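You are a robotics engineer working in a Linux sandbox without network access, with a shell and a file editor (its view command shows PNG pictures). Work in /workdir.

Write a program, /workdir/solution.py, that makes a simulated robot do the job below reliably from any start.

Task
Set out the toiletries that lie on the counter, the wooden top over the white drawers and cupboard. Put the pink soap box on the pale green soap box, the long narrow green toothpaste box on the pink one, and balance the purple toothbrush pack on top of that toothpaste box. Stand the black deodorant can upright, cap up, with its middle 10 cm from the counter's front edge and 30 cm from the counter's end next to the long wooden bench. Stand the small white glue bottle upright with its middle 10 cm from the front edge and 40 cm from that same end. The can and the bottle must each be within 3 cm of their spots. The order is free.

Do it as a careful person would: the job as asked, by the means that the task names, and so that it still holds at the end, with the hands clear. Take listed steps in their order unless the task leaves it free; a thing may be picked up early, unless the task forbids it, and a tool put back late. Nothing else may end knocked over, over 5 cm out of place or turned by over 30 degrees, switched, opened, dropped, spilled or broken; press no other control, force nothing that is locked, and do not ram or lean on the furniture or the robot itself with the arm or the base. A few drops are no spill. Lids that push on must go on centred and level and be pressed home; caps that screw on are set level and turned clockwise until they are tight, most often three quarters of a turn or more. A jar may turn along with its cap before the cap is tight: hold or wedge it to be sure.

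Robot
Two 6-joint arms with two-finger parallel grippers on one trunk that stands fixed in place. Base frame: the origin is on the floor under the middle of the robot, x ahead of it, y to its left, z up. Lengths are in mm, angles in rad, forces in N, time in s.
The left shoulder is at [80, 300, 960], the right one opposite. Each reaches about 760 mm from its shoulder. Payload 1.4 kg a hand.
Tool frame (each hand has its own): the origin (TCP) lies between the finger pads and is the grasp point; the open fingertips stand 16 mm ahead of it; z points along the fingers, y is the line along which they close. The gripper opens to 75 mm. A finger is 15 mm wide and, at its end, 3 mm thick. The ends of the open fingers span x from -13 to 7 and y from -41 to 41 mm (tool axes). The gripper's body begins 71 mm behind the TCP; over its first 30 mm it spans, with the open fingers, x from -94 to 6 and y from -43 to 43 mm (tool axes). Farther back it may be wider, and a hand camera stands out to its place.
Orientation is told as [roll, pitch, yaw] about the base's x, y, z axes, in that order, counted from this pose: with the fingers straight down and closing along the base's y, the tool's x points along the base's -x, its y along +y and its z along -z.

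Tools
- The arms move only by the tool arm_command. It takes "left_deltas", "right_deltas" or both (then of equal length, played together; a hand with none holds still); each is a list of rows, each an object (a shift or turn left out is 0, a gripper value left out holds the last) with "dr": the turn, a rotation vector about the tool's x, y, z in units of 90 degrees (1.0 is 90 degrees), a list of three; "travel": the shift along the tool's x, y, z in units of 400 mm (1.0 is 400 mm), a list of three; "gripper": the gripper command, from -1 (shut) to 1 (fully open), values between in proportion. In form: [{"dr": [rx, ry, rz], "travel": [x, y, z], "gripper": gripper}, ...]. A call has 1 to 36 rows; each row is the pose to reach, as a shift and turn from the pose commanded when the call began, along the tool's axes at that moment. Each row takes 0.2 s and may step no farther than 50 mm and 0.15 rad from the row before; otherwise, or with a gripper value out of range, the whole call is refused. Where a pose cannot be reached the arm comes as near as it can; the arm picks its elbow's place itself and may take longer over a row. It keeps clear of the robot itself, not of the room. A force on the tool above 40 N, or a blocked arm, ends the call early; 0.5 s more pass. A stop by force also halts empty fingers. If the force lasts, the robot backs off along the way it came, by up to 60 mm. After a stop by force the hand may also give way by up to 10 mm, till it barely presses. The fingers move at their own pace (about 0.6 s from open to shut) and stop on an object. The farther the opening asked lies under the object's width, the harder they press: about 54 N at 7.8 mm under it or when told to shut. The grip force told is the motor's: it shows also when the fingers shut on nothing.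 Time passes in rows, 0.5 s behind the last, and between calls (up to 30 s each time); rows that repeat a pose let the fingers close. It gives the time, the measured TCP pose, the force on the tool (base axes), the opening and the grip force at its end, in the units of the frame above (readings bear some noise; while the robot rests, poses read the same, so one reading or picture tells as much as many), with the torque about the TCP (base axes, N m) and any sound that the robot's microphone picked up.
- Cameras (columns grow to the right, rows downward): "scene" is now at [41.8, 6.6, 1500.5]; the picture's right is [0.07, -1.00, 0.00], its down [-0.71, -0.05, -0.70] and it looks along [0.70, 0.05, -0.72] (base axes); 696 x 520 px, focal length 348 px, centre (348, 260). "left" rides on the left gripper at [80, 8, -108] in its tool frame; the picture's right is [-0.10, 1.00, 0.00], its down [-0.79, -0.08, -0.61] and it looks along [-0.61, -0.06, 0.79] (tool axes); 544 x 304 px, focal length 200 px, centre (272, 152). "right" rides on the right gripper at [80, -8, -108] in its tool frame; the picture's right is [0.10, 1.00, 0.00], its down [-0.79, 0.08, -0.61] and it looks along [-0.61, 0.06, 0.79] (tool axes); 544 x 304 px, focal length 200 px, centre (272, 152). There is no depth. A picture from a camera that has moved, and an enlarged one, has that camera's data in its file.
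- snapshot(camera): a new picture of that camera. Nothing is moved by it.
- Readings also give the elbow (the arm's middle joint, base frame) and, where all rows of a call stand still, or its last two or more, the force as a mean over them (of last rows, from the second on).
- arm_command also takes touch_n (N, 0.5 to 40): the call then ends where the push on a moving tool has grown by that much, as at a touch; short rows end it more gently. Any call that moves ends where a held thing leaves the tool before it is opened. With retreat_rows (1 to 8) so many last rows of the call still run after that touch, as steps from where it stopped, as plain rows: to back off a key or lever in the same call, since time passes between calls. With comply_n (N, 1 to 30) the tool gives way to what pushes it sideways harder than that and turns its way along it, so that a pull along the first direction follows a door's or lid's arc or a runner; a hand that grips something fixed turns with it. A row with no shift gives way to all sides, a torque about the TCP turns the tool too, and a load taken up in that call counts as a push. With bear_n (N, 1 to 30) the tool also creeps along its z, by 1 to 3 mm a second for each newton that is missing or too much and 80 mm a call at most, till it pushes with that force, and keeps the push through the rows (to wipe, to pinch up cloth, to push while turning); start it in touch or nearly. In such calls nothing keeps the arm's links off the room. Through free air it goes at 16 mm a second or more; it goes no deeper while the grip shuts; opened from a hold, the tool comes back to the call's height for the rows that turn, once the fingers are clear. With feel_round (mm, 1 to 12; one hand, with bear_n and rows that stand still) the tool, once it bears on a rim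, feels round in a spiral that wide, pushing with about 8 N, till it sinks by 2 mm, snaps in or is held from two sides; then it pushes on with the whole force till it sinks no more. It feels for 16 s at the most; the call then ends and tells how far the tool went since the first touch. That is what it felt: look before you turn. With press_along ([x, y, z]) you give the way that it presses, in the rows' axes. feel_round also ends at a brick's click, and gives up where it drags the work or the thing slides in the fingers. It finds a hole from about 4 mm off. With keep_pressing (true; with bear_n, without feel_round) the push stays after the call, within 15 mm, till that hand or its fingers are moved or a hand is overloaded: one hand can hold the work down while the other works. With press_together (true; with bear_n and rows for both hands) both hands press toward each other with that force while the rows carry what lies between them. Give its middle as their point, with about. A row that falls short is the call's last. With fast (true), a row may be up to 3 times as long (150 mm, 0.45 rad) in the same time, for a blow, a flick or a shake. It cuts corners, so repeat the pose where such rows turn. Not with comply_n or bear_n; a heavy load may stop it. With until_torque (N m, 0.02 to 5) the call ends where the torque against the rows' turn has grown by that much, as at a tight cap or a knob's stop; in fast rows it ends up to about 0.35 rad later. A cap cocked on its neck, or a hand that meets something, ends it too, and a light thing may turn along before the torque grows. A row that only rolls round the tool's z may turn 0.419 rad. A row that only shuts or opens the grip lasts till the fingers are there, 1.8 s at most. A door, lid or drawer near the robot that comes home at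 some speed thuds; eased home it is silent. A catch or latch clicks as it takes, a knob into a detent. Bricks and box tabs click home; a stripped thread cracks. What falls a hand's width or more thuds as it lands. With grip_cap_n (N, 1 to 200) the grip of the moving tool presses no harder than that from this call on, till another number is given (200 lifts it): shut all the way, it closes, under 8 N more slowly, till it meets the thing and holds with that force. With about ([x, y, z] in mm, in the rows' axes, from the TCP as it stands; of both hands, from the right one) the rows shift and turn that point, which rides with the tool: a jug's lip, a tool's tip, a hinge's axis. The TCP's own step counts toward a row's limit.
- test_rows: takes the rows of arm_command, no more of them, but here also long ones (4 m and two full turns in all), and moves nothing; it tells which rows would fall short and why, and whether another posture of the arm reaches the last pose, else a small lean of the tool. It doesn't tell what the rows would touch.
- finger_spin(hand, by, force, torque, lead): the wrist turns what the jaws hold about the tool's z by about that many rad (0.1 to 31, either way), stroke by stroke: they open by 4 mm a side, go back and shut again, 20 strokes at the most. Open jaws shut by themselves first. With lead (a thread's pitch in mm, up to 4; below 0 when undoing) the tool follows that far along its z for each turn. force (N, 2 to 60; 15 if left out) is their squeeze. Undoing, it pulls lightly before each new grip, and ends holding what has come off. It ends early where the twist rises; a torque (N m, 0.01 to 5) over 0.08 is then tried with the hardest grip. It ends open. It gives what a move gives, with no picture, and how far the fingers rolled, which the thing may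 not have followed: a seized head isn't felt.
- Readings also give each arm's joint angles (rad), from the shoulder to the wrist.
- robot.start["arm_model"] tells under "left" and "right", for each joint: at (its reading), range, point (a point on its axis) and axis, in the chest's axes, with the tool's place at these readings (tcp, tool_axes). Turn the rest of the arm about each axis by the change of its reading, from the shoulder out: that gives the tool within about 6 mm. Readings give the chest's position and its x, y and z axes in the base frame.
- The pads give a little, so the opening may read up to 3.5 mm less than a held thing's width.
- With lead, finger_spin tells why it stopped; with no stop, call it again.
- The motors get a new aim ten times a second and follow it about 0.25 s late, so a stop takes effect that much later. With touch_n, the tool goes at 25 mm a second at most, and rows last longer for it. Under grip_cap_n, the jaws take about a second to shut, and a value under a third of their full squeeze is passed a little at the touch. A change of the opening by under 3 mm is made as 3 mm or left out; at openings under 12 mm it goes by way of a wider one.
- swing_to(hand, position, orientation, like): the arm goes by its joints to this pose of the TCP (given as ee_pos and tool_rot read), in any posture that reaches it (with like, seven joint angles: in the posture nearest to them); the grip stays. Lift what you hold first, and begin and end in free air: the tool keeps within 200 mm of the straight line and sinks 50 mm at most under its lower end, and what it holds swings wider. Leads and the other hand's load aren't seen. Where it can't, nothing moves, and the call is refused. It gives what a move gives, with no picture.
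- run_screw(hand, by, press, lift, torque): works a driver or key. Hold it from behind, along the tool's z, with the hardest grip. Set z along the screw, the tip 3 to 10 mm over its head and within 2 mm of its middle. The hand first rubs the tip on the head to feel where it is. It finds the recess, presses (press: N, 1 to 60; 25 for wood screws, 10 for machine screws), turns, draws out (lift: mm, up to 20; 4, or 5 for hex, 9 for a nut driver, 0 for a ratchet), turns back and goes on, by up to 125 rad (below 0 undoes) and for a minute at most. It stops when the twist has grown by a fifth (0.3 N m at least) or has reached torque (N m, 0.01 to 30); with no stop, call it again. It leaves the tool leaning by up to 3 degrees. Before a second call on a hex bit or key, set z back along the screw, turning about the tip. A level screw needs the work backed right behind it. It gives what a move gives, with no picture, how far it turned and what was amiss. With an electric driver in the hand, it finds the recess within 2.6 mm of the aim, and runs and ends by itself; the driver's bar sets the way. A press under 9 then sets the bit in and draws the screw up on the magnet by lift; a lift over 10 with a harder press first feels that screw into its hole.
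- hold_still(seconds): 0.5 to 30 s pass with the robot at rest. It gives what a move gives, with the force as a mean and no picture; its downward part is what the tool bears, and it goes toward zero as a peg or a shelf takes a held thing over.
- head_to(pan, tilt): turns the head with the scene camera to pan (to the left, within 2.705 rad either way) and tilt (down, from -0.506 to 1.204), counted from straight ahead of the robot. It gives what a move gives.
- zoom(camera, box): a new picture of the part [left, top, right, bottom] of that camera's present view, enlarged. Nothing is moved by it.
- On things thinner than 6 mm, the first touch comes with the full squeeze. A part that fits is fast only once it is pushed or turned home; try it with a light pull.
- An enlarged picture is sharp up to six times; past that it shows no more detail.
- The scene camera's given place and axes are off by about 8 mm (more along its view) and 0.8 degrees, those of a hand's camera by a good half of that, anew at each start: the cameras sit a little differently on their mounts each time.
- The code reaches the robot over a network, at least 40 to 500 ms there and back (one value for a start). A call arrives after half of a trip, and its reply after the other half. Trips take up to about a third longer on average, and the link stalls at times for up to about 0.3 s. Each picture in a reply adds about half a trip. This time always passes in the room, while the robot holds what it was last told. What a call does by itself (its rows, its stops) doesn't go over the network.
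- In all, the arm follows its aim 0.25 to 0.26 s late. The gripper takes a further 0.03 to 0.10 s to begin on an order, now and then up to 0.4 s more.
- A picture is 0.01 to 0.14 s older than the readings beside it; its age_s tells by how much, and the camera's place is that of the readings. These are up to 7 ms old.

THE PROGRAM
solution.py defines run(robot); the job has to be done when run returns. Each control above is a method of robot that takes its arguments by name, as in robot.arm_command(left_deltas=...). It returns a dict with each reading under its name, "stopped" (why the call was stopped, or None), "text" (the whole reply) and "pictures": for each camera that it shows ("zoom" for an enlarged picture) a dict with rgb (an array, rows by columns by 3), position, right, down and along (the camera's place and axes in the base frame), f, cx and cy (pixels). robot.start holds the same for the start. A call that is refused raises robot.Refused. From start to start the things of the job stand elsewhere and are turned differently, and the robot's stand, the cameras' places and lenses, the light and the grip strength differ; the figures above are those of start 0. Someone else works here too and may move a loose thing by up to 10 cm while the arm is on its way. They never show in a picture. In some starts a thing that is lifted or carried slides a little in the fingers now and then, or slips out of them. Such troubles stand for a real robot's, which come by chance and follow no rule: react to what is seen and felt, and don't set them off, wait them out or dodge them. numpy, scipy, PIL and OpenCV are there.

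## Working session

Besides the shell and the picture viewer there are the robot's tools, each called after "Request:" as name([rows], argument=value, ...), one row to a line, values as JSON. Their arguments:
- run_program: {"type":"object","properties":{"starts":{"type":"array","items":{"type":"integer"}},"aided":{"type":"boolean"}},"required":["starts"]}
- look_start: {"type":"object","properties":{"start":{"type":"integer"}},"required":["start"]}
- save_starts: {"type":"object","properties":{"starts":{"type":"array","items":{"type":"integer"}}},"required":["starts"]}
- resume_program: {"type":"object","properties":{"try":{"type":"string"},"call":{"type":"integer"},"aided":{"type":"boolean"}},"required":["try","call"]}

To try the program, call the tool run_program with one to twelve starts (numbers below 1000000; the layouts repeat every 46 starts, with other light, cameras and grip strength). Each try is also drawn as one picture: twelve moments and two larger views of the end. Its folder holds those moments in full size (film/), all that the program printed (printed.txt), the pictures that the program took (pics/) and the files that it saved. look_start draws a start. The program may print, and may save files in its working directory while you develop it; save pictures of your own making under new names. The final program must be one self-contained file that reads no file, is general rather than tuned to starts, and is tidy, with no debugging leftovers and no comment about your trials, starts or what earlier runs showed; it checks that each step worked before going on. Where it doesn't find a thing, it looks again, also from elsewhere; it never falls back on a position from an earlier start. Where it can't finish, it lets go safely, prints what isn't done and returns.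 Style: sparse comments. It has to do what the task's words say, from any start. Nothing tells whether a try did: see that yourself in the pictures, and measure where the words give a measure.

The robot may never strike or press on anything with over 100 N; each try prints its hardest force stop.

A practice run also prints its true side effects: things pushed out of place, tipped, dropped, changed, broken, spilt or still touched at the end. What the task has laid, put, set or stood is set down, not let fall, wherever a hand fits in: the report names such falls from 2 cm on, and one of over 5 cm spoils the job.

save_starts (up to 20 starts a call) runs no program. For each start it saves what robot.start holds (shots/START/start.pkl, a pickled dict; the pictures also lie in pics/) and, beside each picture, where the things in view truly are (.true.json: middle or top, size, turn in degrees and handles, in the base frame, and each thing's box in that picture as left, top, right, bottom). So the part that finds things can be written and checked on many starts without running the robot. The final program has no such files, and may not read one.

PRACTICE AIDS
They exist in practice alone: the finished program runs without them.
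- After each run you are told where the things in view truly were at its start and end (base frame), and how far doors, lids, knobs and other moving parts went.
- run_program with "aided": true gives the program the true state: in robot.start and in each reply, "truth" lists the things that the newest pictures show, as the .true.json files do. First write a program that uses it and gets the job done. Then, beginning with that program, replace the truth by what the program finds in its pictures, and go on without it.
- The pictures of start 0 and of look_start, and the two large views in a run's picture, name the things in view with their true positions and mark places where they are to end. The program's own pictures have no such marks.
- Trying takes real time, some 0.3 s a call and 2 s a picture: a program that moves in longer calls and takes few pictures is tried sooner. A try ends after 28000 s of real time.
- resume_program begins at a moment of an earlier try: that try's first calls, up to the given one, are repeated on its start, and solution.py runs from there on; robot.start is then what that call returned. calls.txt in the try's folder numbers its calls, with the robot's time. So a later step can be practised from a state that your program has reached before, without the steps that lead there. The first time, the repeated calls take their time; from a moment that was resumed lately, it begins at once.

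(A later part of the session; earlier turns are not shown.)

```bash
cd /workdir && cat src/3_arm.py src/4_plan.py
```

```text
# -------------------------------------------------------------------- arms

UPPER_ARM, FOREARM, BEND, WRIST, TOOL = 264.0, 252.25, 0.2402, 73.9, np.array([44.0, 0, 166.4])
# Joints: swivel, shoulder, elbow, wrist pitch, wrist yaw, roll.
LOWEST = np.array([-2.4, -1.4, 0.45, -1.52, -1.38, -2.03])
HIGHEST = np.array([2.4, 2.0, 2.8, 1.52, 1.38, 2.03])
RESERVE = np.array([0.05, 0.05, 0.17, 0.07, 0.07, 0.07])
PLAY = np.radians([0.25, 0.4, 0.3, 0.42, 0.39, 0.31])
WIDEST = 75.0


class Setback(Exception):
    """A step did not work."""


class GiveUp(Exception):
    """The job cannot be finished."""


def finger_points(opening):
    sections = ((16, -2, 3.5), (4, -13, 7), (-8, -25, 12), (-20, -38, 18), (-32, -58, 25), (-44, -88, 28), (-62, -88, 24))
    return np.array([(x, opening / 2 + y, z) for z, back, thickness in sections
                     for x in np.linspace(7, back, 2 + int((7 - back) / 22)) for y in (0 if z > -10 else 3, thickness)])


def hand_points(opening):
    """Balls (x, y, z, radius) that mark out the gripper and its camera, in the tool's axes."""
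    finger = finger_points(opening)
    hard = np.concatenate([finger, finger * [1, -1, 1], np.stack(combos(np.linspace(6, -92, 5), np.linspace(-44, 44, 7), -64), 1),
                           np.stack(combos((6, -92), (-44, 0, 44), -82), 1)])
    balls = [(-44, 0, -100, 30), (-44, 0, -130, 30), (-44, 0, -160, 30), (-78, 0, -92, 16), (86, 0, -117, 20)]
    return np.concatenate([np.pad(hard, ((0, 0), (0, 1))), balls, [(x, 0, -118, 7) for x in (0, 22, 44, 66)]])


def gap(points, radii, solids):
    """The least distance of each set of balls from the solids."""
    least = np.full(points.shape[:-2], 60.0)
    for solid in solids:
        near = norm(points - solid.p) < norm(solid.half) + radii + 60
        distance = np.full(near.shape, 200.0)
        distance[near] = solid.distance(points[near])
        least = np.minimum(least, (distance - radii).min(-1))
    return least


class Fingers(Thing):
    """The outline that the open fingers show to their own camera."""

    def __init__(self):
        super().__init__("fingers", (0, 0, 0))
        self.p, self.R = np.zeros(3), np.eye(3)

    def edges(self, eye):
        outline = np.array([[-45, 3.1, -27.8], [-20, 0.9, -1.2], [-2, 0, 13.8], [6.5, 0.9, 15.8], [6.8, 3.8, 15.6],
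                            [7, 5.4, 6], [7, 8.7, -12], [7, 15.9, -29.3]]) + [0, WIDEST / 2, 0]
        return self.placed(np.concatenate([polyline(outline), polyline(outline * [1, -1, 1])]))


class Arm:
    """'offset' leads from the tool's pose as read to its pose in the map; 'held' is a thing in the tool's axes."""

    def __init__(self, robot, name):
        self.robot, self.name, self.reading = robot, name, robot.start
        self.side = 1.0 if name == "left" else -1.0
        self.base = np.array([60, 300 * self.side, 960.0])
        self.parked = np.array([1.15 * self.side, -0.35, 1.75, 1.2, 0, 0])
        self.offset, self.lead = np.zeros(6), np.zeros(6)
        self.looked_from = self.mount = self.held = None

    def read(self):
        angles = self.reading[self.name + "_tool_rot"]
        return Pose(np.array(self.reading[self.name + "_ee_pos"], float), Rotation.from_euler("xyz", angles).as_matrix() @ DOWN)

    def opening(self):
        return self.reading[self.name + "_gripper_width"]

    def holds(self):
        """Whether something is between the fingers. A grip that has gone slack is shut again first."""
        if self.reading[self.name + "_gripper_force"] < 3:
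            self.grip(0)
        return self.opening() > 8

    def mapped(self, read):
        return Pose(read.p + self.offset[:3], turn(self.offset[3:]) @ read.R)

    def unmapped(self, pose):
        return Pose(pose.p - self.offset[:3], turn(-self.offset[3:]) @ pose.R)

    def pose(self):
        return self.mapped(self.read())

    def joints(self, pose):
        pose = self.unmapped(pose)
        wrist = pose.p - pose.R @ TOOL - self.base
        swivel = np.arctan2(wrist[..., 1], wrist[..., 0])
        M = rz(-swivel) @ pose.R
        pitch = np.arctan2(M[..., 0, 2], M[..., 2, 2]) % (2 * np.pi)
        out, up = norm(wrist[..., :2]) - 20 - WRIST * np.sin(pitch), wrist[..., 2] - WRIST * np.cos(pitch)
        bend = np.arccos(np.clip((out ** 2 + up ** 2 - UPPER_ARM ** 2 - FOREARM ** 2) / (2 * UPPER_ARM * FOREARM), -1, 1))
        shoulder = np.arctan2(out, up) - np.arctan2(FOREARM * np.sin(bend), UPPER_ARM + FOREARM * np.cos(bend))
        return np.stack([swivel, shoulder, bend + BEND, pitch - shoulder - bend - BEND,
                         -np.arcsin(np.clip(M[..., 1, 2], -1, 1)), np.arctan2(M[..., 1, 0], M[..., 1, 1])], -1)

    def links(self, q):
        """Shoulder, elbow, wrist pitch and wrist yaw joint, and the axes of the link that ends in the last."""
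        swivel, pitch = rz(q[..., 0]), q[..., 1:4].sum(-1)
        shoulder = self.base + 20 * swivel[..., 0]
        elbow = shoulder + UPPER_ARM * (swivel @ ry(q[..., 1]))[..., 2]
        wrist = elbow + FOREARM * (swivel @ ry(q[..., 1] + q[..., 2] - BEND))[..., 2]
        axes = swivel @ ry(pitch)
        return shoulder, elbow, wrist, wrist + WRIST * axes[..., 2], axes

    def tool(self, q):
        *_, yaw_joint, axes = self.links(q)
        R = axes @ rx(q[..., 4]) @ rz(q[..., 5])
        return self.mapped(Pose(yaw_joint + R @ TOOL, R))

    def strain(self, pose, reserve=1.0):
        """How awkward the pose is for the arm; infinite where it is out of reach."""
        q = self.joints(pose)
        slack = np.minimum(q - LOWEST, HIGHEST - q) - reserve * RESERVE
        cost = np.exp(-np.maximum(slack, 0) / 0.15).sum(-1) + q ** 2 @ [0.3, 0, 0, 0, 0.3, 0.1]
        return np.where(slack.min(-1) > 0, cost, np.inf)

    def balls(self, pose, opening, held=None):
        """Middles and radii of balls that mark out the arm, its hand and what that holds."""
        shoulder, elbow, wrist, yaw_joint, axes = self.links(self.joints(pose))
        arm = np.stack([shoulder + (elbow - shoulder) * t for t in (0.5, 0.75, 1)]
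                       + [elbow + (wrist - elbow) * t for t in (0.2, 0.4, 0.6, 0.8, 1)]
                       + [(wrist + yaw_joint) / 2] + [yaw_joint - axes[..., 0] * d for d in (55, 80, -40)], -2)
        hand = hand_points(opening)
        if held:
            hand = np.concatenate([hand, np.pad(held.placed(held.skin()), ((0, 0), (0, 1)))])
        points = np.concatenate([pose.placed(hand[:, :3]), arm + self.offset[:3]], -2)
        return points, np.append(hand[:, 3], [42, 45, 52, 48, 42, 42, 42, 45, 45, 36, 36, 28])

    def clearance(self, pose, solids, opening, held=None):
        return gap(*self.balls(pose, opening, held), solids)

    def command(self, rows, **options):
        self.reading = self.robot.arm_command(**{self.name + "_deltas": rows}, **options)
        return self.reading["stopped"]

    def follow(self, path):
        """Runs through these joint angles. Friction makes a joint trail its aim, so the aim leads it."""
        for part in np.array_split(path, 1 + len(path) // 17):
            q = self.joints(self.pose())
            aims, part = [q + self.lead], [(q + part[0]) / 2, *part]
            for change, goal in zip(np.diff([q, *part], axis=0), part):
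                play = PLAY * [1, norm((self.links(goal)[2] - self.base)[:2]) / 270, 1, 1, 1, 1]
                self.lead = np.clip(self.lead + 4 * change, -play, play)
                aims.append(goal + self.lead)
            poses = self.unmapped(self.tool(np.array(aims)))
            steps = poses.pick(0).inverse() * poses.pick(slice(1, None))
            stopped = self.command([{"travel": (p / 400).tolist(), "dr": (turn_of(R) / (np.pi / 2)).tolist()}
                                    for p, R in zip(*steps)])
            self.lead = np.clip(aims[-1] - self.joints(self.pose()), -play, play)
            if stopped:
                raise Setback(stopped)
            if self.miss(self.tool(part[-1])) > 30:
                raise Setback(f"the {self.name} arm fell short")

    def miss(self, goal):
        return norm(self.pose().p - goal.p) + 40 * norm(turn_of(self.pose().R.T @ goal.R))

    def glide(self, goal, step=7, within=np.inf):
        """Goes straight to the pose, and makes up for what the soft joints leave over."""
        for _ in range(3):
            start = self.pose()
            swing = turn_of(goal.R @ start.R.T)
            t = np.linspace(0, 1, 2 + int(max(norm(goal.p - start.p) / step, norm(swing) / 0.08)))[1:, None]
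            self.follow(self.joints(Pose(start.p + t * (goal.p - start.p), turn(t * swing) @ start.R)))
            if self.miss(goal) < within:
                break

    def sweep(self, stations, step):
        """Joint angles along straight legs through the stations, at most a step of the tool apart."""
        stations, path = np.array(stations), []
        for a, b in zip(stations, stations[1:]):
            poses = self.tool(np.linspace(a, b, 21))
            widest = max(norm(np.diff(poses.p, axis=0)).max(), 300 * norm(turn_of(poses.R[1:] @ inv(poses.R[:-1]))).max())
            path.append(np.linspace(a, b, 2 + int(20 * widest / step))[1:])
        return np.concatenate(path)

    def route(self, goal, solids):
        start, lift = self.joints(self.pose()), np.array([0, -1.0, 0, 0, 0, 0])
        first, last = self.clearance(self.tool(np.array([start, goal])), solids, self.opening(), self.held) - 2
        ways = [[]] + [way for u in (0.1, 0.2, 0.35, 0.55)
                       for way in ([(start + goal) / 2 + u * lift], [start + u * lift, goal + u * lift])]
        for spread in np.linspace(0.05, 0.4, 80):
            vias = np.array([start, goal]) + RANDOM.uniform(0, 0.6, (2, 1)) * lift + RANDOM.normal(0, spread, (2, 6))
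            ways.append(np.clip(vias, LOWEST + RESERVE, HIGHEST - RESERVE))
        for vias in ways:
            poses = self.tool(self.sweep([start, *vias, goal], 12))
            steps = np.arange(len(poses.p))
            needed = np.minimum(22, np.minimum(first + 1.5 * steps, last + 1.5 * steps[::-1]))
            if (self.clearance(poses, solids, self.opening(), self.held) > needed).all():
                return [start, *vias, goal]
        raise Setback(f"the {self.name} arm has no free way")

    def travel(self, goal, solids):
        self.follow(self.sweep(self.route(goal, solids), 26))

    def grip(self, opening, **options):
        self.command([{"gripper": 2 * opening / WIDEST - 1}] * 2, **options)

    def view(self):
        """What the hand's camera sees past the fingers, in the tool's axes."""
        view = View(self.robot.snapshot(camera=self.name)["pictures"][self.name])
        view.pose = self.mount
        finger = finger_points(self.opening())
        for part in (finger, finger * [1, -1, 1], CORNERS * [50, 44, 13] + [-43, 0, -69]):
            view.cover(part, 3)
        return view

    def find_mount(self):
        """Measures the camera's place on the hand by the open fingers."""
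        pictures = [self.robot.snapshot(camera=self.name)["pictures"][self.name],
                    self.robot.zoom(camera=self.name, box=[181, 90, 363, 192])["pictures"]["zoom"]]
        views = [View(picture) for picture in pictures]
        self.mount = self.read().inverse() * views[0].pose
        for view, scale, stages in zip(views, (1.0, 0.3), ([(16, 1500), (4, 0)], [(6, 100), (4, 0)])):
            view.pose = self.mount
            spread = scale * np.array([4, 4, 4, 0.006, 0.006, 0.006])
            view.pose = align(view, [Fingers()], [], self.mount.p, spread, stages)[0].inverse() * self.mount
            if view.support(Fingers())[0] > 0.5:
                self.mount = view.pose


# ---------------------------------------------------------------- planning

Grasps = namedtuple("Grasps", "pick grip cost")
Goals = namedtuple("Goals", "pose cost")
Plan = namedtuple("Plan", "arm pick goal cost")
Shove = namedtuple("Shove", "thing contact normal stroke outcome")
HOVER = 60.0


def way_out(pose):
    """The way by which the open fingers come and go."""
    direction = 0.6 * UP - pose.R[..., 2]
    return unit(direction - pose.R[..., 1] * (direction * pose.R[..., 1]).sum(-1)[..., None])


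def backed_off(pose, distance=HOVER):
    return pose.shifted(distance * way_out(pose))


def grip_width(thing):
    return 2 * thing.parts[1][1][1] if isinstance(thing, Pack) else 2 * thing.footing()[1][1]


def opening_for(thing):
    return min(WIDEST, grip_width(thing) + 30)


def tip_depth(R, opening):
    """How far the lowest corner of the fingertips lies under the TCP."""
    tips = np.stack(combos((-2, 7), (-opening / 2 - 3.5, opening / 2 + 3.5), 16), 1)
    return -(R[..., 2, :] @ tips.T).min(-1)


def grasps(thing, count=5000):
    """Random grasps: the tool as it picks the thing, and in the thing's axes once the jaws have squared it."""
    heading, (length, _, height) = thing.footing()
    bottom, top = thing.heights()
    heading = heading + np.pi * RANDOM.integers(0, 2, count)
    tilt = RANDOM.uniform(-1.0, 1.0, count)
    lean = RANDOM.uniform(-0.3, 0.3, count) * RANDOM.choice([0, 0.5, 1], count)
    offset = RANDOM.uniform(-1, 1, count) * (14 if isinstance(thing, Bottle) else max(0.7 * length - 10, 0))
    cost = np.abs(lean) / 0.06 + (lean / 0.15) ** 2 + (offset / (0.3 * length)) ** 2 + 0.5 * tilt ** 2
    level = thing.p[2] - 4 + RANDOM.uniform(0, 1, count) * max(height - 25, 0)
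    if isinstance(thing, Bottle) and height > length:
        askew = RANDOM.uniform(-np.pi / 2, np.pi / 2, count)
        heading, tilt, lean, offset = heading + askew, 1.4 * tilt, 0 * lean, 0 * offset
        cost = np.sin(askew) ** 2 * (2 if thing.symmetry else 0)
        level = bottom + 2 * thing.parts[0][1][2] * RANDOM.uniform(0.45, 0.65, count)
    square, R = rz(heading) @ ry(tilt) @ DOWN, rz(heading) @ rx(lean) @ ry(tilt) @ DOWN
    p = thing.p + offset[:, None] * rz(heading)[..., 0]
    p[:, 2] = np.maximum(level, bottom + tip_depth(R, opening_for(thing)) + (4 if isinstance(thing, Pack) else 6))
    p[:, :2] -= 5 * R[:, :2, 2]
    bite = top - p[:, 2] + tip_depth(square, 0) - grip_width(thing) / 2 * np.abs(lean)
    cost = np.where(bite > min(0.55 * (top - bottom), 32), cost, np.inf)
    squared = Pose(thing.p + apply(square @ inv(R), p - thing.p), square)
    return Grasps(Pose(p, R), thing.pose().inverse() * squared, cost)


def ease(arm, pose, opening, reserve=1.0, loaded=False):
    """The cost of working at the poses, by the joints and the height over the counter alone."""
    before = pose.shifted(UP * 0.75 * HOVER) if loaded else pose
    cost = np.maximum(arm.strain(pose, reserve), arm.strain(before, reserve)) + 0.3 * arm.strain(backed_off(pose), reserve)
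    ok = np.isfinite(cost)
    hand = hand_points(opening)
    heights = pose.p[ok, 2:] + pose.R[ok, 2] @ hand[:, :3].T - hand[:, 3] - TOP
    spare = ((heights + 2) / (4 + 0.05 * norm(hand[:, :3] - UP * 16))).min(-1)
    cost[ok] += np.where(spare > reserve, 2 * np.exp(2 - 2 * np.maximum(spare, 1)), np.inf)
    return cost


def crowding(arm, pose, opening, solids, reserve=1.0):
    """The cost of the nearness of other things at the poses and on the way out."""
    room = np.min([arm.clearance(backed_off(pose, d), solids, opening) - 0.08 * d for d in (0, HOVER / 2, HOVER)], 0)
    return np.where(room > 1 + 2 * reserve, 8 * np.exp(-np.maximum(room, 0) / 8), np.inf)


def hand_gap(pose, opening, thing):
    hand = hand_points(opening)
    return gap(pose.placed(hand[:, :3]), hand[:, 3], thing.solids())


def cheapest(cost, extra, batch=150, batches=10):
    """The index with the least cost plus extra(indices), which is slow and never negative; None if there is none."""
    order = np.argsort(cost)[:np.isfinite(cost).sum()]
    if len(order) > batch * batches:
        order = order[np.unique(np.geomspace(batch, batch + len(order) - 1, batch * batches).round().astype(int)) - batch]
    best, least = None, np.inf
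    for start in range(0, len(order), batch):
        indices = order[start:start + batch]
        if cost[indices[0]] + 0.3 > least:
            break
        total = cost[indices] + extra(indices)
        if total.min() < least:
            best, least = indices[total.argmin()], total.min()
    return best, least


def least_costly(plans):
    return min(filter(None, plans), key=lambda plan: plan.cost, default=None)


def plan_move(arm, thing, goals, solids):
    """The best grasp with which the arm can bring the thing to one of the goals, or None."""
    options, opening = grasps(thing), opening_for(thing)
    pick_cost = options.cost + ease(arm, options.pick, opening)
    usable = np.flatnonzero(np.isfinite(pick_cost))[:800]
    g, k = combos(usable, np.flatnonzero(np.isfinite(goals.cost)))
    if len(g) > 40000:
        g, k = RANDOM.permutation(np.stack([g, k], 1))[:40000].T
    place = goals.pose.pick(k) * options.grip.pick(g)

    def extra(i):
        pick = options.pick.pick(g[i])
        cost = crowding(arm, pick, opening, solids) + crowding(arm, place.pick(i), opening, solids)
        return np.where(hand_gap(pick, opening, thing) > 1, cost, np.inf)

    best, cost = cheapest(pick_cost[g] + goals.cost[k] + ease(arm, place, opening, loaded=True), extra)
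    return None if best is None else Plan(arm, options.pick.pick(g[best]), goals.pose.pick(k[best]), cost)


def plan_place(arm, goals, solids):
    """The best of the goals for what the arm holds, or None."""
    opening = min(WIDEST, arm.opening() + 30)
    for reserve, lift in ((0.7, 0), (0.3, 0), (0.1, 0), (0.1, 6), (0.1, 12)):
        poses = goals.pose.shifted(UP * lift)
        place = poses * arm.held.pose().inverse()
        best, _ = cheapest(goals.cost + ease(arm, place, opening, reserve, loaded=True),
                           lambda i: crowding(arm, place.pick(i), opening, solids, reserve))
        if best is not None:
            return poses.pick(best)
    return None


def solids_of(things):
    return [solid for thing in things for solid in thing.solids()]


def free_goals(thing, pose, cost, others, least=5):
    room = gap(pose.placed(thing.skin()), 0.0, solids_of(others))
    return Goals(pose, np.where(room > least, cost + 3 * np.exp(-np.maximum(room - least, 0) / 8), np.inf))


def stack_goals(thing, support, others):
    """On the middle of the support, best in line with it."""
    askew, rest = np.arange(48) * np.pi / 24, thing.rest()
    p = thing.resting(support.p, rest, support.heights()[1]).p
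    pose = Pose(np.tile(p, (len(askew), 1)), rz(support.footing()[0] + askew) @ rest)
    cost = (8 if isinstance(thing, Pack) else 4) * np.abs(np.sin(askew))
    return free_goals(thing, pose, cost, [other for other in others if other.heights()[1] > support.heights()[1] + 1], 1)


def spot_goals(thing, spot, others):
    shifts = np.concatenate([np.zeros((1, 3)), lathe([(0, 9), (0, 17)])[::3]])
    i, yaw = combos(np.arange(len(shifts)), np.arange(36) * np.pi / 18)
    p = thing.resting(spot, np.eye(3), TOP).p + shifts[i]
    return free_goals(thing, Pose(p, rz(yaw)), (norm(shifts[i]) / 4) ** 2, others)


def spare_goals(thing, rest, counter, others, count=400):
    """Free places on the counter's front half, the nearer to the thing the better."""
    places = counter.grid(10, inset=70).reshape(-1, 3)
    places = RANDOM.permutation(places[places[:, 0] < counter.p[0] - 40])[:count]
    p = places + UP * (thing.resting((0, 0), rest, TOP).p[2] - TOP)
    pose = Pose(p, rz(RANDOM.uniform(-np.pi, np.pi, count)) @ rest)
    room = gap(pose.placed(thing.skin()), 0.0, solids_of(others))
    return Goals(pose, np.where(room > 25, norm(p - thing.p) / 200 + (60 - room) / 12, np.inf))


def nearby_goals(goal):
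    shifts = np.concatenate([np.zeros((1, 3)), lathe([(0, 12)])[::4]])
    i, yaw = combos(np.arange(len(shifts)), np.linspace(-0.2, 0.2, 5))
    return Goals(Pose(goal.p + shifts[i], rz(yaw) @ goal.R), norm(shifts[i]) / 6 + 10 * np.abs(yaw))


def outlook(arms, thing, goals, solids):
    """A quick estimate of the cost of a move to the goals, as a function of where the thing lies."""
    options, opening, tables = grasps(thing, 2000), opening_for(thing), []
    grips = np.flatnonzero(np.isfinite(options.cost))
    k = np.argsort(goals.cost)[:min(32, np.isfinite(goals.cost).sum())]
    for arm in arms if len(k) else []:
        place = goals.pose.pick(k[None]) * options.grip.pick(grips[:, None])
        cost = goals.cost[k] + ease(arm, place, opening, loaded=True)
        g = np.flatnonzero(np.isfinite(cost.min(1)))[:400]
        cost = options.cost[grips[g]] + cost[g].min(1) + crowding(arm, place.pick((g, cost[g].argmin(1))), opening, solids)
        tables.append((arm, thing.pose().inverse() * options.pick.pick(grips[g]), cost))

    def effort(at):
        costs = [np.inf]
        for arm, picks, cost in tables:
            picks = at.pose() * picks
            costs.append(cheapest(cost + ease(arm, picks, opening), lambda i: crowding(arm, picks.pick(i), opening, solids), 25, 2)[1])
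        return min(costs)

    return effort


def shoves(thing, counter, solids):
    """Ways to slide the thing with the shut fingertips: against a side, or pressed on the top of the flat pack."""
    heading, (length, width, _) = thing.footing()
    axis, options = rz(heading)[:, 0], []
    for side, along, distance in product(range(4), (-0.62, -0.3, 1e-3, 0.3, 0.62), (45, 80, 120, 160)):
        normal = rz(heading + side * np.pi / 2)[:, 0]
        if side % 2:
            contact = thing.p + normal * (grip_width(thing) / 2 + 3) + along * length * axis
            pivot = thing.p - axis * 0.46 * length / along
            angle = distance / (np.cross(UP, contact - pivot) @ -normal)
            if abs(angle) < 0.9:
                options.append((contact, normal, [twist(np.append(np.zeros(3), UP * angle * t), pivot) for t in (0, 0.3, 0.6, 1)]))
        elif abs(along) < 0.1:
            options.append((thing.p + normal * length, normal, [Pose(-normal * distance * t, np.eye(3)) for t in (0, 0.3, 0.6, 1)]))
    for along, bearing, distance in product((-0.7, 0, 0.7), np.arange(12) * np.pi / 6, (60, 110, 160)):
        if isinstance(thing, Pack):
            way = rz(bearing)[:, 0] * distance
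            options.append((thing.p + along * length * axis, None, [Pose(way * t, np.eye(3)) for t in (0, 0.3, 0.6, 1)]))
    for contact, normal, motions in options:
        stages = [thing.at(*(motion * thing)) for motion in motions]
        room = gap(np.array([stage.placed(thing.skin()) for stage in stages]), 0.0, solids)
        if room.min() >= min(10, room[0] - 1) and counter.from_middle(stages[-1].p) < 0.85:
            yield Shove(thing, contact, normal, motions[-1].placed(contact[None])[0] - contact, stages[-1])


def plan_shove(arms, shove, solids, count=1200):
    """The best pose of a hand at the start of the shove, or None."""
    thing, pressed, plans = shove.thing, shove.normal is None, []
    for arm in arms:
        bearing = np.arctan2(*(shove.contact - arm.base)[1::-1]) + RANDOM.normal(0, 0.25, count)
        pitch, sink = RANDOM.uniform(0, 1.2, count), 0 if pressed else 1.25 * thing.footing()[1][2]
        R = rz(bearing) @ ry(-pitch) @ DOWN @ rz(RANDOM.uniform(-1.9, 1.9, count))
        touch, stroke = Pose(shove.contact - apply(R, [2.5, 0, 16]), R), shove.stroke
        touch.p[:, 2] = thing.heights()[1] - sink + tip_depth(R, 0)
        if not pressed:
            slope = R[:, :, 2] @ shove.normal / -R[:, 2, 2] + RANDOM.uniform(0, 0.8, count)
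            touch, stroke = touch.shifted((4 + sink * np.maximum(slope, 0))[:, None] * shove.normal), stroke - 8 * shove.normal
        cost = ease(arm, touch, 0, 0.7) + ease(arm, touch.shifted(stroke), 0, 0.7) / 2 + 2 * pitch ** 2 + 3 * pressed

        def extra(i):
            way = Pose(touch.p[i] + np.linspace(0, 1, 6)[:, None, None] * stroke, R[i] + np.zeros((6, 1, 1, 1)))
            room = np.where(hand_gap(touch.pick(i), 0, thing) > -1, arm.clearance(way, solids, 0).min(0), 0)
            return np.where(room > 10, crowding(arm, touch.pick(i), 0, solids) + 8 * np.exp(-np.abs(room) / 15), np.inf)

        best, least = cheapest(cost, extra, 25, 4)
        plans.append(None if best is None else Plan(arm, touch.pick(best), touch.pick(best).shifted(stroke), least))
    return least_costly(plans)


def search_shoves(arms, thing, counter, solids, effort):
    """The cheapest series of shoves after which the effort is finite: its whole cost, first shove and that one's plan."""
    def guess(at):
        axis = rz(at.footing()[0])[:, 0]
        reach = min(norm(at.p - arm.base) - 150 * abs(axis @ unit(at.p - arm.base)) for arm in arms)
        return 22 + max(reach - 400, 0) / 12 + (60 - gap(at.placed(at.skin()), 0.0, solids)) / 12

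    def expand(at, spent, first):
        for shove in shoves(at, counter, solids):
            rest = effort(shove.outcome)
            heappush(heap, (spent + 8 + min(rest, guess(shove.outcome)), next(serial), spent, rest, shove, None, first))

    heap, serial, expanded = [], count_up(), 0
    expand(thing, 0, None)
    for _ in range(250):
        if not heap:
            break
        total, _, spent, rest, shove, plan, first = heappop(heap)
        if plan is None:
            plan = plan_shove(arms, shove, solids)
            if plan:
                heappush(heap, (total + plan.cost - 4, next(serial), spent + 4 + plan.cost, rest, shove, plan, first or (shove, plan)))
        elif rest < np.inf:
            return (spent + rest, *first)
        elif expanded < 5:
            expanded += 1
            expand(shove.outcome, spent, first)
    return np.inf, None, None


def squared(held):
    """The thing in the tool's axes once the jaws have turned and pushed it square between them."""
    R = held.R
    if held.symmetry or abs(R[1, 2]) < 0.5:
        axis = np.abs(R[1]).argmax() if held.symmetry else None
        across = R[:, axis] * np.sign(R[1, axis]) if held.symmetry else unit([0, 1, 0] - R[:, 2] * R[1, 2])
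        if type(held) is not Bottle or across[1] > 0.9:
            R = Rotation.align_vectors([[0, 1, 0]], [across])[0].as_matrix() @ R
    return held.at(held.p * [1, 0, 1], R)
```

```bash
cd /workdir && cat src/5_job.py; ls src dev; cat dev/build.sh
```

```text
# ----------------------------------------------------------------- the job

# What each thing goes on, or how far it stands from the front edge and from the end at the bench.
TARGETS = {"can": (100, 300), "glue": (100, 400), "pink": "green", "paste": "pink", "pack": "paste"}
WORDS = {"pink": "pink soap box", "green": "green soap box", "paste": "toothpaste box", "pack": "toothbrush pack",
         "can": "deodorant can", "glue": "glue bottle"}
SQUEEZE = {"pink": 20, "paste": 20, "pack": 15, "can": 40, "glue": 15}
HEAD_AIMS = ((0.15, 0.85), (0.0, 0.75), (0.35, 0.95), (-0.2, 0.9))
ROOM = [Solid(UP * (TOP - 500), np.eye(3), np.array([2000, 2000, 500.0])),
        Solid(UP * 1300, np.eye(3), np.array([130, 130, 400.0]), True)]
HARD = 14.0
ROUNDS = 40


class Job:
    def __init__(self, robot):
        self.robot = robot
        self.arms = [Arm(robot, "left"), Arm(robot, "right")]
        self.models, self.things = make_things(), {}
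        self.counter = self.head = self.witness = None
        self.tries = Tally()

    def others(self, *names):
        return [thing for thing in self.things.values() if thing.name not in names]

    def solids(self):
        return ROOM + solids_of(self.others())

    def note(self, name, thing):
        self.things.pop(name, None)
        if thing:
            self.things[name] = thing

    def carrier(self):
        return next((arm for arm in self.arms if arm.held), None)

    def bare(self, name):
        return not any(map(self.things[name].carries, self.others(name)))

    def missing(self):
        held = [arm.held.name for arm in self.arms if arm.held]
        return [thing for name, thing in self.models.items() if name not in self.things and name not in held]

    # Seeing

    def close_up(self, points, margin):
        uv = self.head.project(points)
        half = min(((uv.max(0) - uv.min(0) + 2 * margin) / self.head.size).max(), 1.0) * self.head.size / 2
        middle = np.clip((uv.max(0) + uv.min(0)) / 2, half, self.head.size - half)
        box = np.concatenate([middle - half, middle + half]).round().astype(int).tolist()
        view = View(self.robot.zoom(camera="scene", box=box)["pictures"]["zoom"])
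        view.pose = self.head.pose
        for arm in self.arms:
            view.cover_balls(*arm.balls(arm.pose(), arm.opening(), arm.held))
        return view

    def counter_view(self):
        return self.close_up(self.counter.placed(CORNERS * self.counter.half), 14)

    def aim_head(self, pan, tilt):
        """Finds the counter from this pose of the head, and ties the head's camera to it."""
        self.robot.head_to(pan=pan, tilt=tilt)
        head = View(self.robot.snapshot(camera="scene")["pictures"]["scene"])
        known, self.head, self.counter = self.counter, head, find_counter(head)[0]
        view = self.counter_view()
        counter, fix = find_counter(view)
        view.pose = fix * view.pose
        found = view.support(counter)[0] > 0.75
        self.counter = known or (counter if found else None)
        if found:
            head.pose = self.counter.pose() * counter.pose().inverse() * view.pose
        return found

    def find_view(self, aims):
        if not any(self.aim_head(*aim) for aim in aims):
            raise GiveUp("the counter was not found")

    def inspect(self, thing):
        """The thing's pose from an enlarged picture."""
        view, others = self.close_up(thing.placed(CORNERS * thing.half), 25), self.others(thing.name)
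        guesses = [thing]
        if thing.name == "glue" and thing.R[2, 2] > 0.5:
            guesses += [thing.at(thing.p, rz(yaw) @ thing.R) for yaw in np.arange(1, 6) * np.pi / 6]
        fitted = [refit(view, guess, others, 4, 3 / thing.half[:2].max(), 18) for guess in guesses]
        thing = max(fitted, key=lambda guess: view.support(guess, others)[0])
        return cap_first(view, thing, others) if thing.name == "can" else thing

    def recheck(self, view, thing):
        """The thing's pose by the head's view, or None if it has gone."""
        name, others = thing.name, self.others(thing.name)
        hidden = view.support(thing, others)[1] < 12
        if hidden and not thing.doubted:
            return thing
        seen = refit(view, thing, others, 4, 4 / thing.half.max(), 8)
        value = rating(view, seen, others)
        if thing.doubted or (value < 0.6 and name not in BYSTANDERS):
            rival = find_things(view, self.counter, [thing], others, self.witness).get(name)
            bar = value * agreement(self.witness, seen, others) + (-0.05 if thing.doubted else 0.1)
            if rival and rating(view, rival, others) * agreement(self.witness, rival, others) > max(bar, 0.3):
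                return self.inspect(rival)
        if hidden and self.carrier():
            return (self.witness and self.search(self.witness, name)) or thing.at(*thing.pose())
        if value < 0.25:
            return None
        if value > rating(view, thing, others) + 0.1 and name not in BYSTANDERS:
            return self.inspect(seen)
        return thing.at(*(thing if type(thing) is Bottle and norm(seen.p - thing.p) < 6 else seen).pose())

    def survey(self):
        """Checks the map against the head's picture, and looks for what has left its place."""
        view = self.counter_view()
        view.classify(self.counter)
        for name, thing in sorted(self.things.items(), key=lambda item: -item[1].p[2]):
            if thing.doubted or not self.carrier():
                self.note(name, self.recheck(view, thing))
        for name, thing in sorted(self.things.items(), key=lambda item: item[1].p[2]):
            if not any(base.carries(thing) for base in [self.counter, *self.others(name)]):
                del self.things[name]
        found = find_things(view, self.counter, self.missing(), self.others(), self.witness)
        self.things.update(found)
        self.things.update({name: self.inspect(thing) for name, thing in found.items() if name not in BYSTANDERS})
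        self.witness = None

    def search(self, view, name):
        """The thing, if a hand's view shows it clearly."""
        view.classify(self.counter)
        found = find_things(view, self.counter, [self.models[name]], self.others(name)).get(name)
        return found if found and rating(view, found, self.others(name)) > 0.45 else None

    def lost(self):
        return [thing.name for thing in self.missing() if thing.name not in BYSTANDERS]

    def scout(self):
        """Looks for lost things with the head turned another way, then with the hands' cameras."""
        self.find_view(RANDOM.permutation(HEAD_AIMS).tolist())
        self.survey()
        for arm, swivel in product(self.arms, (0.1, -0.35, -0.8)):
            if self.lost():
                with suppress(Setback):
                    arm.travel(np.array([swivel * arm.side, 0.05, 1.2, 1.4, 0, 0]), self.solids())
                    view = self.look(arm)
                    for name in self.lost():
                        self.note(name, self.search(view, name))
                self.withdraw(arm)

    def find_held(self, arm, view):
        """Follows the held thing's slide in the fingers."""
        if not arm.holds():
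            raise Setback(f"the {WORDS[arm.held.name]} slipped out")
        arm.held = refit_held(view, arm.held)
        for hull in arm.held.hulls:
            view.cover(arm.held.placed(hull), 3)

    def locate(self, arm, view, doubt, skipped):
        """Fits the hand's view to the map: a score, the hand's pose, and the things that don't fit, the worst first."""
        hand, marks = arm.pose(), [self.counter, *self.others(*BYSTANDERS, *skipped)]
        view.pose = hand * arm.mount
        spread = doubt * np.array([8, 8, 6, 0.04, 0.04, 0.04])
        stages = [(int(6 + 28 * doubt), int(3000 * doubt)), (8, 200), (4, 0)]
        hand = align(view, marks, self.others(*[mark.name for mark in marks]), hand.p, spread, stages)[0].inverse() * hand
        view.pose = hand * arm.mount
        fits = {mark.name: view.support(mark, self.others()) for mark in [self.counter, *self.others(*BYSTANDERS)]}
        misfits = {name: count * (0.8 - share) for name, (share, count) in fits.items() if name != "counter"}
        score = sum(max(count * (share - 0.6), -30 if name == "counter" else -3) for name, (share, count) in fits.items())
        return score, hand, sorted((name for name in misfits if misfits[name] > 4), key=misfits.get, reverse=True)

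    def look(self, arm):
        """Measures where the hand is in the map, and returns its view there."""
        view, q = arm.view(), arm.joints(arm.pose())
        if arm.held:
            self.find_held(arm, view)
        fits = []
        for doubt in (1.5 if arm.looked_from is None else min(1.0, 0.15 + norm(q - arm.looked_from) / 2), 1.8):
            fits.append(self.locate(arm, view, doubt, []))
            if fits[-1][2]:
                fits.append(self.locate(arm, view, doubt, fits[-1][2][:1]))
            score, hand, amiss = max(fits, key=lambda fit: fit[0])
            if score > 30 or (score > 7 and not amiss):
                break
        view.pose = hand * arm.mount
        if score > 7:
            arm.offset, arm.looked_from = np.append(hand.p - arm.read().p, turn_of(hand.R @ arm.read().R.T)), q
        for name in amiss:
            if self.bare(name) and view.support(self.things[name], self.others())[1] >= 25:
                self.track(view, name, insist=False)
        if score <= 7:
            raise Setback("the hand's camera does not bear the map out")
        return view

    def track(self, view, name, insist=True):
        """The thing as the hand sees it now."""
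        thing, others = self.things[name], self.others(name)
        seen = refit(view, thing, others, 3, 2 / thing.half.max(), 10)
        share, count = view.support(seen, others)
        if count >= 12 and share >= 0.55:
            self.things[name] = seen
        elif count >= 12 and (insist or self.tries["doubted", name] < 2):
            thing.doubted, self.witness = True, view
            self.tries["doubted", name] += 1
            raise Setback(f"the {WORDS[name]} is not where it was seen")
        return self.things[name]

    # Moving

    def withdraw(self, arm):
        """Parks an empty hand; one that holds something stays over the counter."""
        if arm.held and not arm.holds():
            fallen, arm.held = arm.held.at(*(arm.pose() * arm.held)), None
            self.things[fallen.name] = fallen.resting(fallen.p, fallen.R, TOP)
            self.things[fallen.name].doubted = True
        if not arm.held and norm(arm.joints(arm.pose()) - arm.parked) > 0.2:
            if arm.clearance(arm.pose(), self.solids(), arm.opening()) < 12:
                arm.glide(backed_off(arm.pose(), 45))
            arm.travel(arm.parked, self.solids())

    def approach(self, arm, name, pose, opening, last_look):
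        """Brings the hand over the pose, which goes with the thing, and returns the pose as last seen."""
        relative = self.things[name].pose().inverse() * pose
        arm.grip(opening, grip_cap_n=SQUEEZE[name])
        arm.travel(arm.joints(backed_off(pose)), self.solids())
        for _ in range(4):
            pose = self.track(self.look(arm), name).pose() * relative
            both = Pose(pose.p[None], pose.R[None])
            if not np.isfinite(ease(arm, both, opening, 0) + crowding(arm, both, opening, solids_of(self.others(name)), 0)):
                raise Setback(f"the {WORDS[name]} cannot be reached that way")
            waiting = backed_off(pose, last_look)
            if norm(arm.pose().p - waiting.p) < 4:
                break
            arm.glide(waiting, within=2.5)
        return pose

    def fetch(self, name, plan):
        arm, thing = plan.arm, self.things[name]
        flat = isinstance(thing, Pack)
        pose = self.approach(arm, name, plan.pick, opening_for(thing), 26 if flat else 38).shifted(UP * 5 * flat)
        arm.glide(pose, within=2.2)
        if arm.miss(pose) > 7:
            raise Setback(f"the fingers do not get round the {WORDS[name]}")
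        thing = self.track(self.look(arm), name)
        if flat:
            # The fingers narrow above the card, so that they take the blister and not the card's edges.
            arm.grip(28)
            arm.glide(arm.pose().shifted(UP * (pose.p[2] - 5 - arm.pose().p[2])), within=2.2)
        arm.grip(0)
        if not -7 < arm.opening() - grip_width(thing) < (13 if thing.name == "glue" else 8):
            arm.grip(opening_for(thing))
            raise Setback(f"the grip on the {WORDS[name]} is wrong")
        arm.held = squared(thing.at(*(arm.pose().inverse() * self.things.pop(name))))
        arm.glide(backed_off(arm.pose()), step=10)
        self.find_held(arm, arm.view())

    def set_down(self, arm, goals, base):
        """Sets the held thing down at one of the goals, which go with the base; False if none is in reach."""
        name, relative, chosen = arm.held.name, base.pose().inverse() * goals.pose, None
        for _ in range(8):
            if chosen is None:
                goal = plan_place(arm, Goals(base.pose() * relative, goals.cost), solids_of(self.others()))
                if goal is None:
                    return False
                chosen = base.pose().inverse() * goal
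                arm.travel(arm.joints((goal * arm.held.pose().inverse()).shifted(UP * 0.75 * HOVER)), self.solids())
            view = self.look(arm)
            base = base if base is self.counter else self.track(view, base.name, insist=self.counter.carries(base))
            goal = base.pose() * chosen
            pose = goal * arm.held.pose().inverse()
            if not np.isfinite(ease(arm, Pose(pose.p[None], pose.R[None]), arm.opening(), 0)):
                chosen = None
            elif arm.miss(pose.shifted(UP * 16)) < 5:
                break
            else:
                arm.glide(pose.shifted(UP * 16), within=2.5)
        else:
            raise Setback(f"the {WORDS[name]} does not come to rest over its place")
        for _ in range(3):
            arm.glide(pose.shifted(-UP * 2.5), step=5)
            if arm.pose().p[2] < pose.p[2] + 2:
                break
        left = arm.pose() * arm.held
        if not arm.holds() or left.p[2] > goal.p[2] + 8:
            raise Setback(f"the {WORDS[name]} has not come down on its place")
        self.things[name], arm.held = arm.held.resting(left.p, goal.R, base.heights()[1]), None
        arm.grip(opening_for(self.things[name]))
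        arm.glide(backed_off(arm.pose()), step=10)
        return True

    def shove(self, shove, plan):
        arm, name = plan.arm, shove.thing.name
        arm.glide(self.approach(arm, name, plan.pick, 0, 28), within=3)
        self.things[name], shove.outcome.doubted = shove.outcome, True
        if shove.normal is None:
            arm.glide(arm.pose().shifted(-UP * 9), step=4)
        arm.glide(arm.pose().shifted(plan.goal.p - plan.pick.p))
        arm.glide(arm.pose().shifted(UP * 45 - 6 * unit(shove.stroke)))

    # Deciding

    def done(self, name):
        thing, target = self.things.get(name), TARGETS.get(name)
        if thing is None or target is None:
            return thing is not None
        if isinstance(target, str):
            return self.done(target) and self.things[target].carries(thing) and self.things[target].from_middle(thing.p) < 0.55
        return thing.R[2, 2] > 0.9 and norm((thing.p - self.counter.spot(*target))[:2]) < 24

    def undone(self):
        return [name for name in TARGETS if not self.done(name)]

    def ready(self, name):
        return not isinstance(TARGETS[name], str) or self.done(TARGETS[name])

    def imagine(self, thing):
        other = copy.copy(self)
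        other.things = {**self.things, thing.name: thing}
        return other

    def when_due(self, name):
        """The scene as it will be once what goes under the thing has been stacked."""
        if self.ready(name):
            return self
        scene = self.when_due(TARGETS[name])
        under = scene.things[TARGETS[name]]
        plan = scene.best_move(under)
        return scene.imagine(under.at(*(plan.goal if plan else scene.goals(under).pose.pick(0))))

    def goals(self, thing):
        target, others = TARGETS[thing.name], self.others(thing.name)
        if isinstance(target, str):
            return stack_goals(thing, self.things[target], others)
        return spot_goals(thing, self.counter.spot(*target), others)

    def spares(self, thing, rest):
        """Places that keep clear of the other things and of the spots."""
        reserved = [self.models[name].resting(self.counter.spot(*target), np.eye(3), TOP)
                    for name, target in TARGETS.items() if not isinstance(target, str) and name != thing.name]
        return spare_goals(thing, rest, self.counter, self.others(thing.name) + reserved)

    def best_move(self, thing, goals=None):
        others = self.others(thing.name)
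        if any(map(thing.carries, others)):
            return None
        goals = goals or self.goals(thing)
        return least_costly(plan_move(arm, thing, goals, solids_of(others)) for arm in self.arms)

    def outlook(self, thing, goals=None):
        return outlook(self.arms, thing, goals or self.goals(thing), solids_of(self.others(thing.name)))

    def good_spares(self, thing, onward):
        """Spare places, rated also by the cost of going on from them."""
        goals = self.spares(thing, thing.rest())
        best = np.argsort(goals.cost)[:min(80, np.isfinite(goals.cost).sum())]
        return Goals(goals.pose.pick(best), goals.cost[best] + [onward(thing.at(*goals.pose.pick(i))) for i in best])

    def detour(self, thing, onward):
        """The cheapest way to make the thing handy: its whole cost, and its first step (a shove, or None for a move) with a plan."""
        others = self.others(thing.name)
        if any(map(thing.carries, others)):
            return np.inf, None, None
        spares = self.good_spares(thing, onward)
        plan = self.best_move(thing, spares)
        ways = [(4 + plan.cost, None, plan) if plan else (np.inf, None, None)]
        if not thing.footing()[1].argmax() and self.counter.carries(thing):
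            aside = self.outlook(thing, spares)
            ways.append(search_shoves(self.arms, thing, self.counter, solids_of(others), lambda at: min(onward(at), 4 + aside(at))))
        return min(ways, key=lambda way: way[0])

    # Acting

    def deliver(self, arm):
        thing = arm.held.at(*(arm.pose() * arm.held))
        self.tries["deliver"] += 1
        if not (self.ready(thing.name) and self.tries["deliver"] <= 3
                and self.set_down(arm, self.goals(thing), self.things.get(TARGETS[thing.name], self.counter))):
            self.set_aside(arm)

    def set_aside(self, arm):
        thing = arm.held.at(*(arm.pose() * arm.held))
        if not any(self.set_down(arm, self.spares(thing, rest), self.counter) for rest in [thing.rest(), *thing.rests]):
            raise Setback(f"there is no place for the {WORDS[thing.name]}")

    def bring(self, name):
        plan = self.best_move(self.things[name])
        if plan:
            self.tries["deliver"] = 0
            self.fetch(name, plan)
            self.deliver(plan.arm)
        return bool(plan)

    def restage(self, name, plan):
        self.tries["deliver"] = 3
        self.fetch(name, plan)
        if not self.set_down(plan.arm, nearby_goals(plan.goal), self.counter):
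            self.set_aside(plan.arm)

    def make_handy(self, name):
        """Moves a thing that will be hard to bring from where it lies; False if that needn't or can't be done now."""
        thing, later = self.things[name], self.when_due(name)
        direct = later.best_move(thing)
        if (direct and (direct.cost < HARD or self.tries["moved", name])) or self.tries["moved", name] >= 7:
            return False
        onward = later.outlook(thing)
        cost, shove, plan = self.detour(thing, onward)
        if direct and cost > 1.5 * direct.cost:
            return False
        if later is not self and cost > 25 and not self.tries["idle"] and later.detour(thing, onward)[0] < cost - 5:
            return False
        if plan is None:
            return not direct and self.clear_way(name)
        self.tries["moved", name] += 1
        self.shove(shove, plan) if shove else self.restage(name, plan)
        return True

    def clear_way(self, name):
        """Sets aside one of the job's things that keeps this one from being moved."""
        thing = self.things[name]
        for other in sorted(self.others(name, "green", *BYSTANDERS), key=lambda other: norm(other.p - thing.p))[:3]:
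            if self.tries["cleared", other.name] >= 2 or (self.done(other.name) and not self.tries["idle"]):
                continue
            spares = self.spares(other, other.rest())
            if self.known(other.name):
                spares = self.good_spares(other, self.when_due(other.name).outlook(other) if not self.done(other.name) else lambda at: 0)
            near = np.maximum(300 - norm(spares.pose.p - thing.p), 0) / 20
            plan = self.best_move(other, Goals(spares.pose, spares.cost + near))
            if plan:
                scene = self.imagine(other.at(*plan.goal))
                later = scene.when_due(name)
                if later.best_move(thing) or scene.detour(thing, later.outlook(thing))[2]:
                    self.tries["cleared", other.name] += 1
                    self.restage(other.name, plan)
                    return True
        return False

    def known(self, name):
        return all(part in self.things for part in [name, *self.under(name)])

    def under(self, name):
        target = TARGETS.get(name)
        return [target, *self.under(target)] if isinstance(target, str) else []

    def advance(self):
        """Takes the next step; False if there is none."""
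        if self.carrier():
            self.deliver(self.carrier())
            return True
        if self.lost() and self.tries["scout", len(self.lost())] < 2:
            self.tries["scout", len(self.lost())] += 1
            self.scout()
        loose = [name for name in self.undone() if self.known(name)]
        return (any(self.bring(name) for name in loose if not self.under(name)) or any(map(self.make_handy, loose))
                or any(self.bring(name) for name in loose if self.under(name) and self.ready(name)))

    def prepare(self):
        for arm in self.arms:
            hand = arm.pose()
            if hand.p[2] < TOP + 100:
                arm.glide(hand.shifted([-10, 0, TOP + 115 - hand.p[2]]), step=25)
            arm.travel(arm.parked, ROOM)
            arm.grip(WIDEST)
            arm.find_mount()
        self.find_view(HEAD_AIMS)

    def work(self):
        for _ in range(ROUNDS):
            try:
                if self.counter is None:
                    self.prepare()
                for arm in self.arms:
                    self.withdraw(arm)
                self.survey()
                if not self.undone():
                    return
                self.tries["idle"] = 0 if self.advance() else self.tries["idle"] + 1
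                if self.tries["idle"] > 2:
                    raise GiveUp("there is no way forward")
            except (Setback, self.robot.Refused) as setback:
                print("Trying again:", setback)
        raise GiveUp("too many steps went wrong")

    def let_go(self):
        for arm in self.arms:
            with suppress(Setback, self.robot.Refused):
                if arm.held and arm.holds():
                    self.set_aside(arm)
            with suppress(Setback, self.robot.Refused):
                if arm.held and arm.holds():
                    arm.glide(arm.pose().shifted(UP * (TOP - arm.held.at(*(arm.pose() * arm.held)).heights()[0])), step=5)
            with suppress(Setback, self.robot.Refused):
                arm.grip(WIDEST)
                arm.held = None
                self.withdraw(arm)


def run(robot):
    job = Job(robot)
    try:
        job.work()
        print("All toiletries are set out.")
    except GiveUp as reason:
        job.let_go()
        print(f"Stopped, as {reason}. Not in place:", ", ".join(WORDS[name] for name in job.undone()))
dev:
a.jpg
b.jpg
basic.py
build.sh
c.jpg
col.py
colours.pkl
data.py
e2.py
e3.py
ed.py
gmm.py
hooks.py
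kin.py
lay.py
lg.py
load.py
mo.py
p1.py
p2.py
rect.py
s1.py
sheet.py
sheet0.jpg
sheet1.jpg
sheet2.jpg
sheet3.jpg
sheet4.jpg
sheet5.jpg
sheet6.jpg
sheet7.jpg
t1.py
t10.py
t11.py
t12.py
t2.py
t3.py
t4.py
t5.py
t6.py
t7.py
t8.py
t9.py
tab.py
tab2.py
u1.py
u2.py
u3.py
u4.py
u5.py
u6.py
vis.py
w1.py
x1.py
x2.py
x3.py
x4.py

src:
1_geom.py
2_vision.py
3_arm.py
4_plan.py
5_job.py
cd /workdir; cat src/[0-9]*.py > solution.py; for f in "$@"; do cat dev/$f.py >> solution.py; done; python -m py_compile solution.py && wc -l solution.py; rm -rf __pycache__
```

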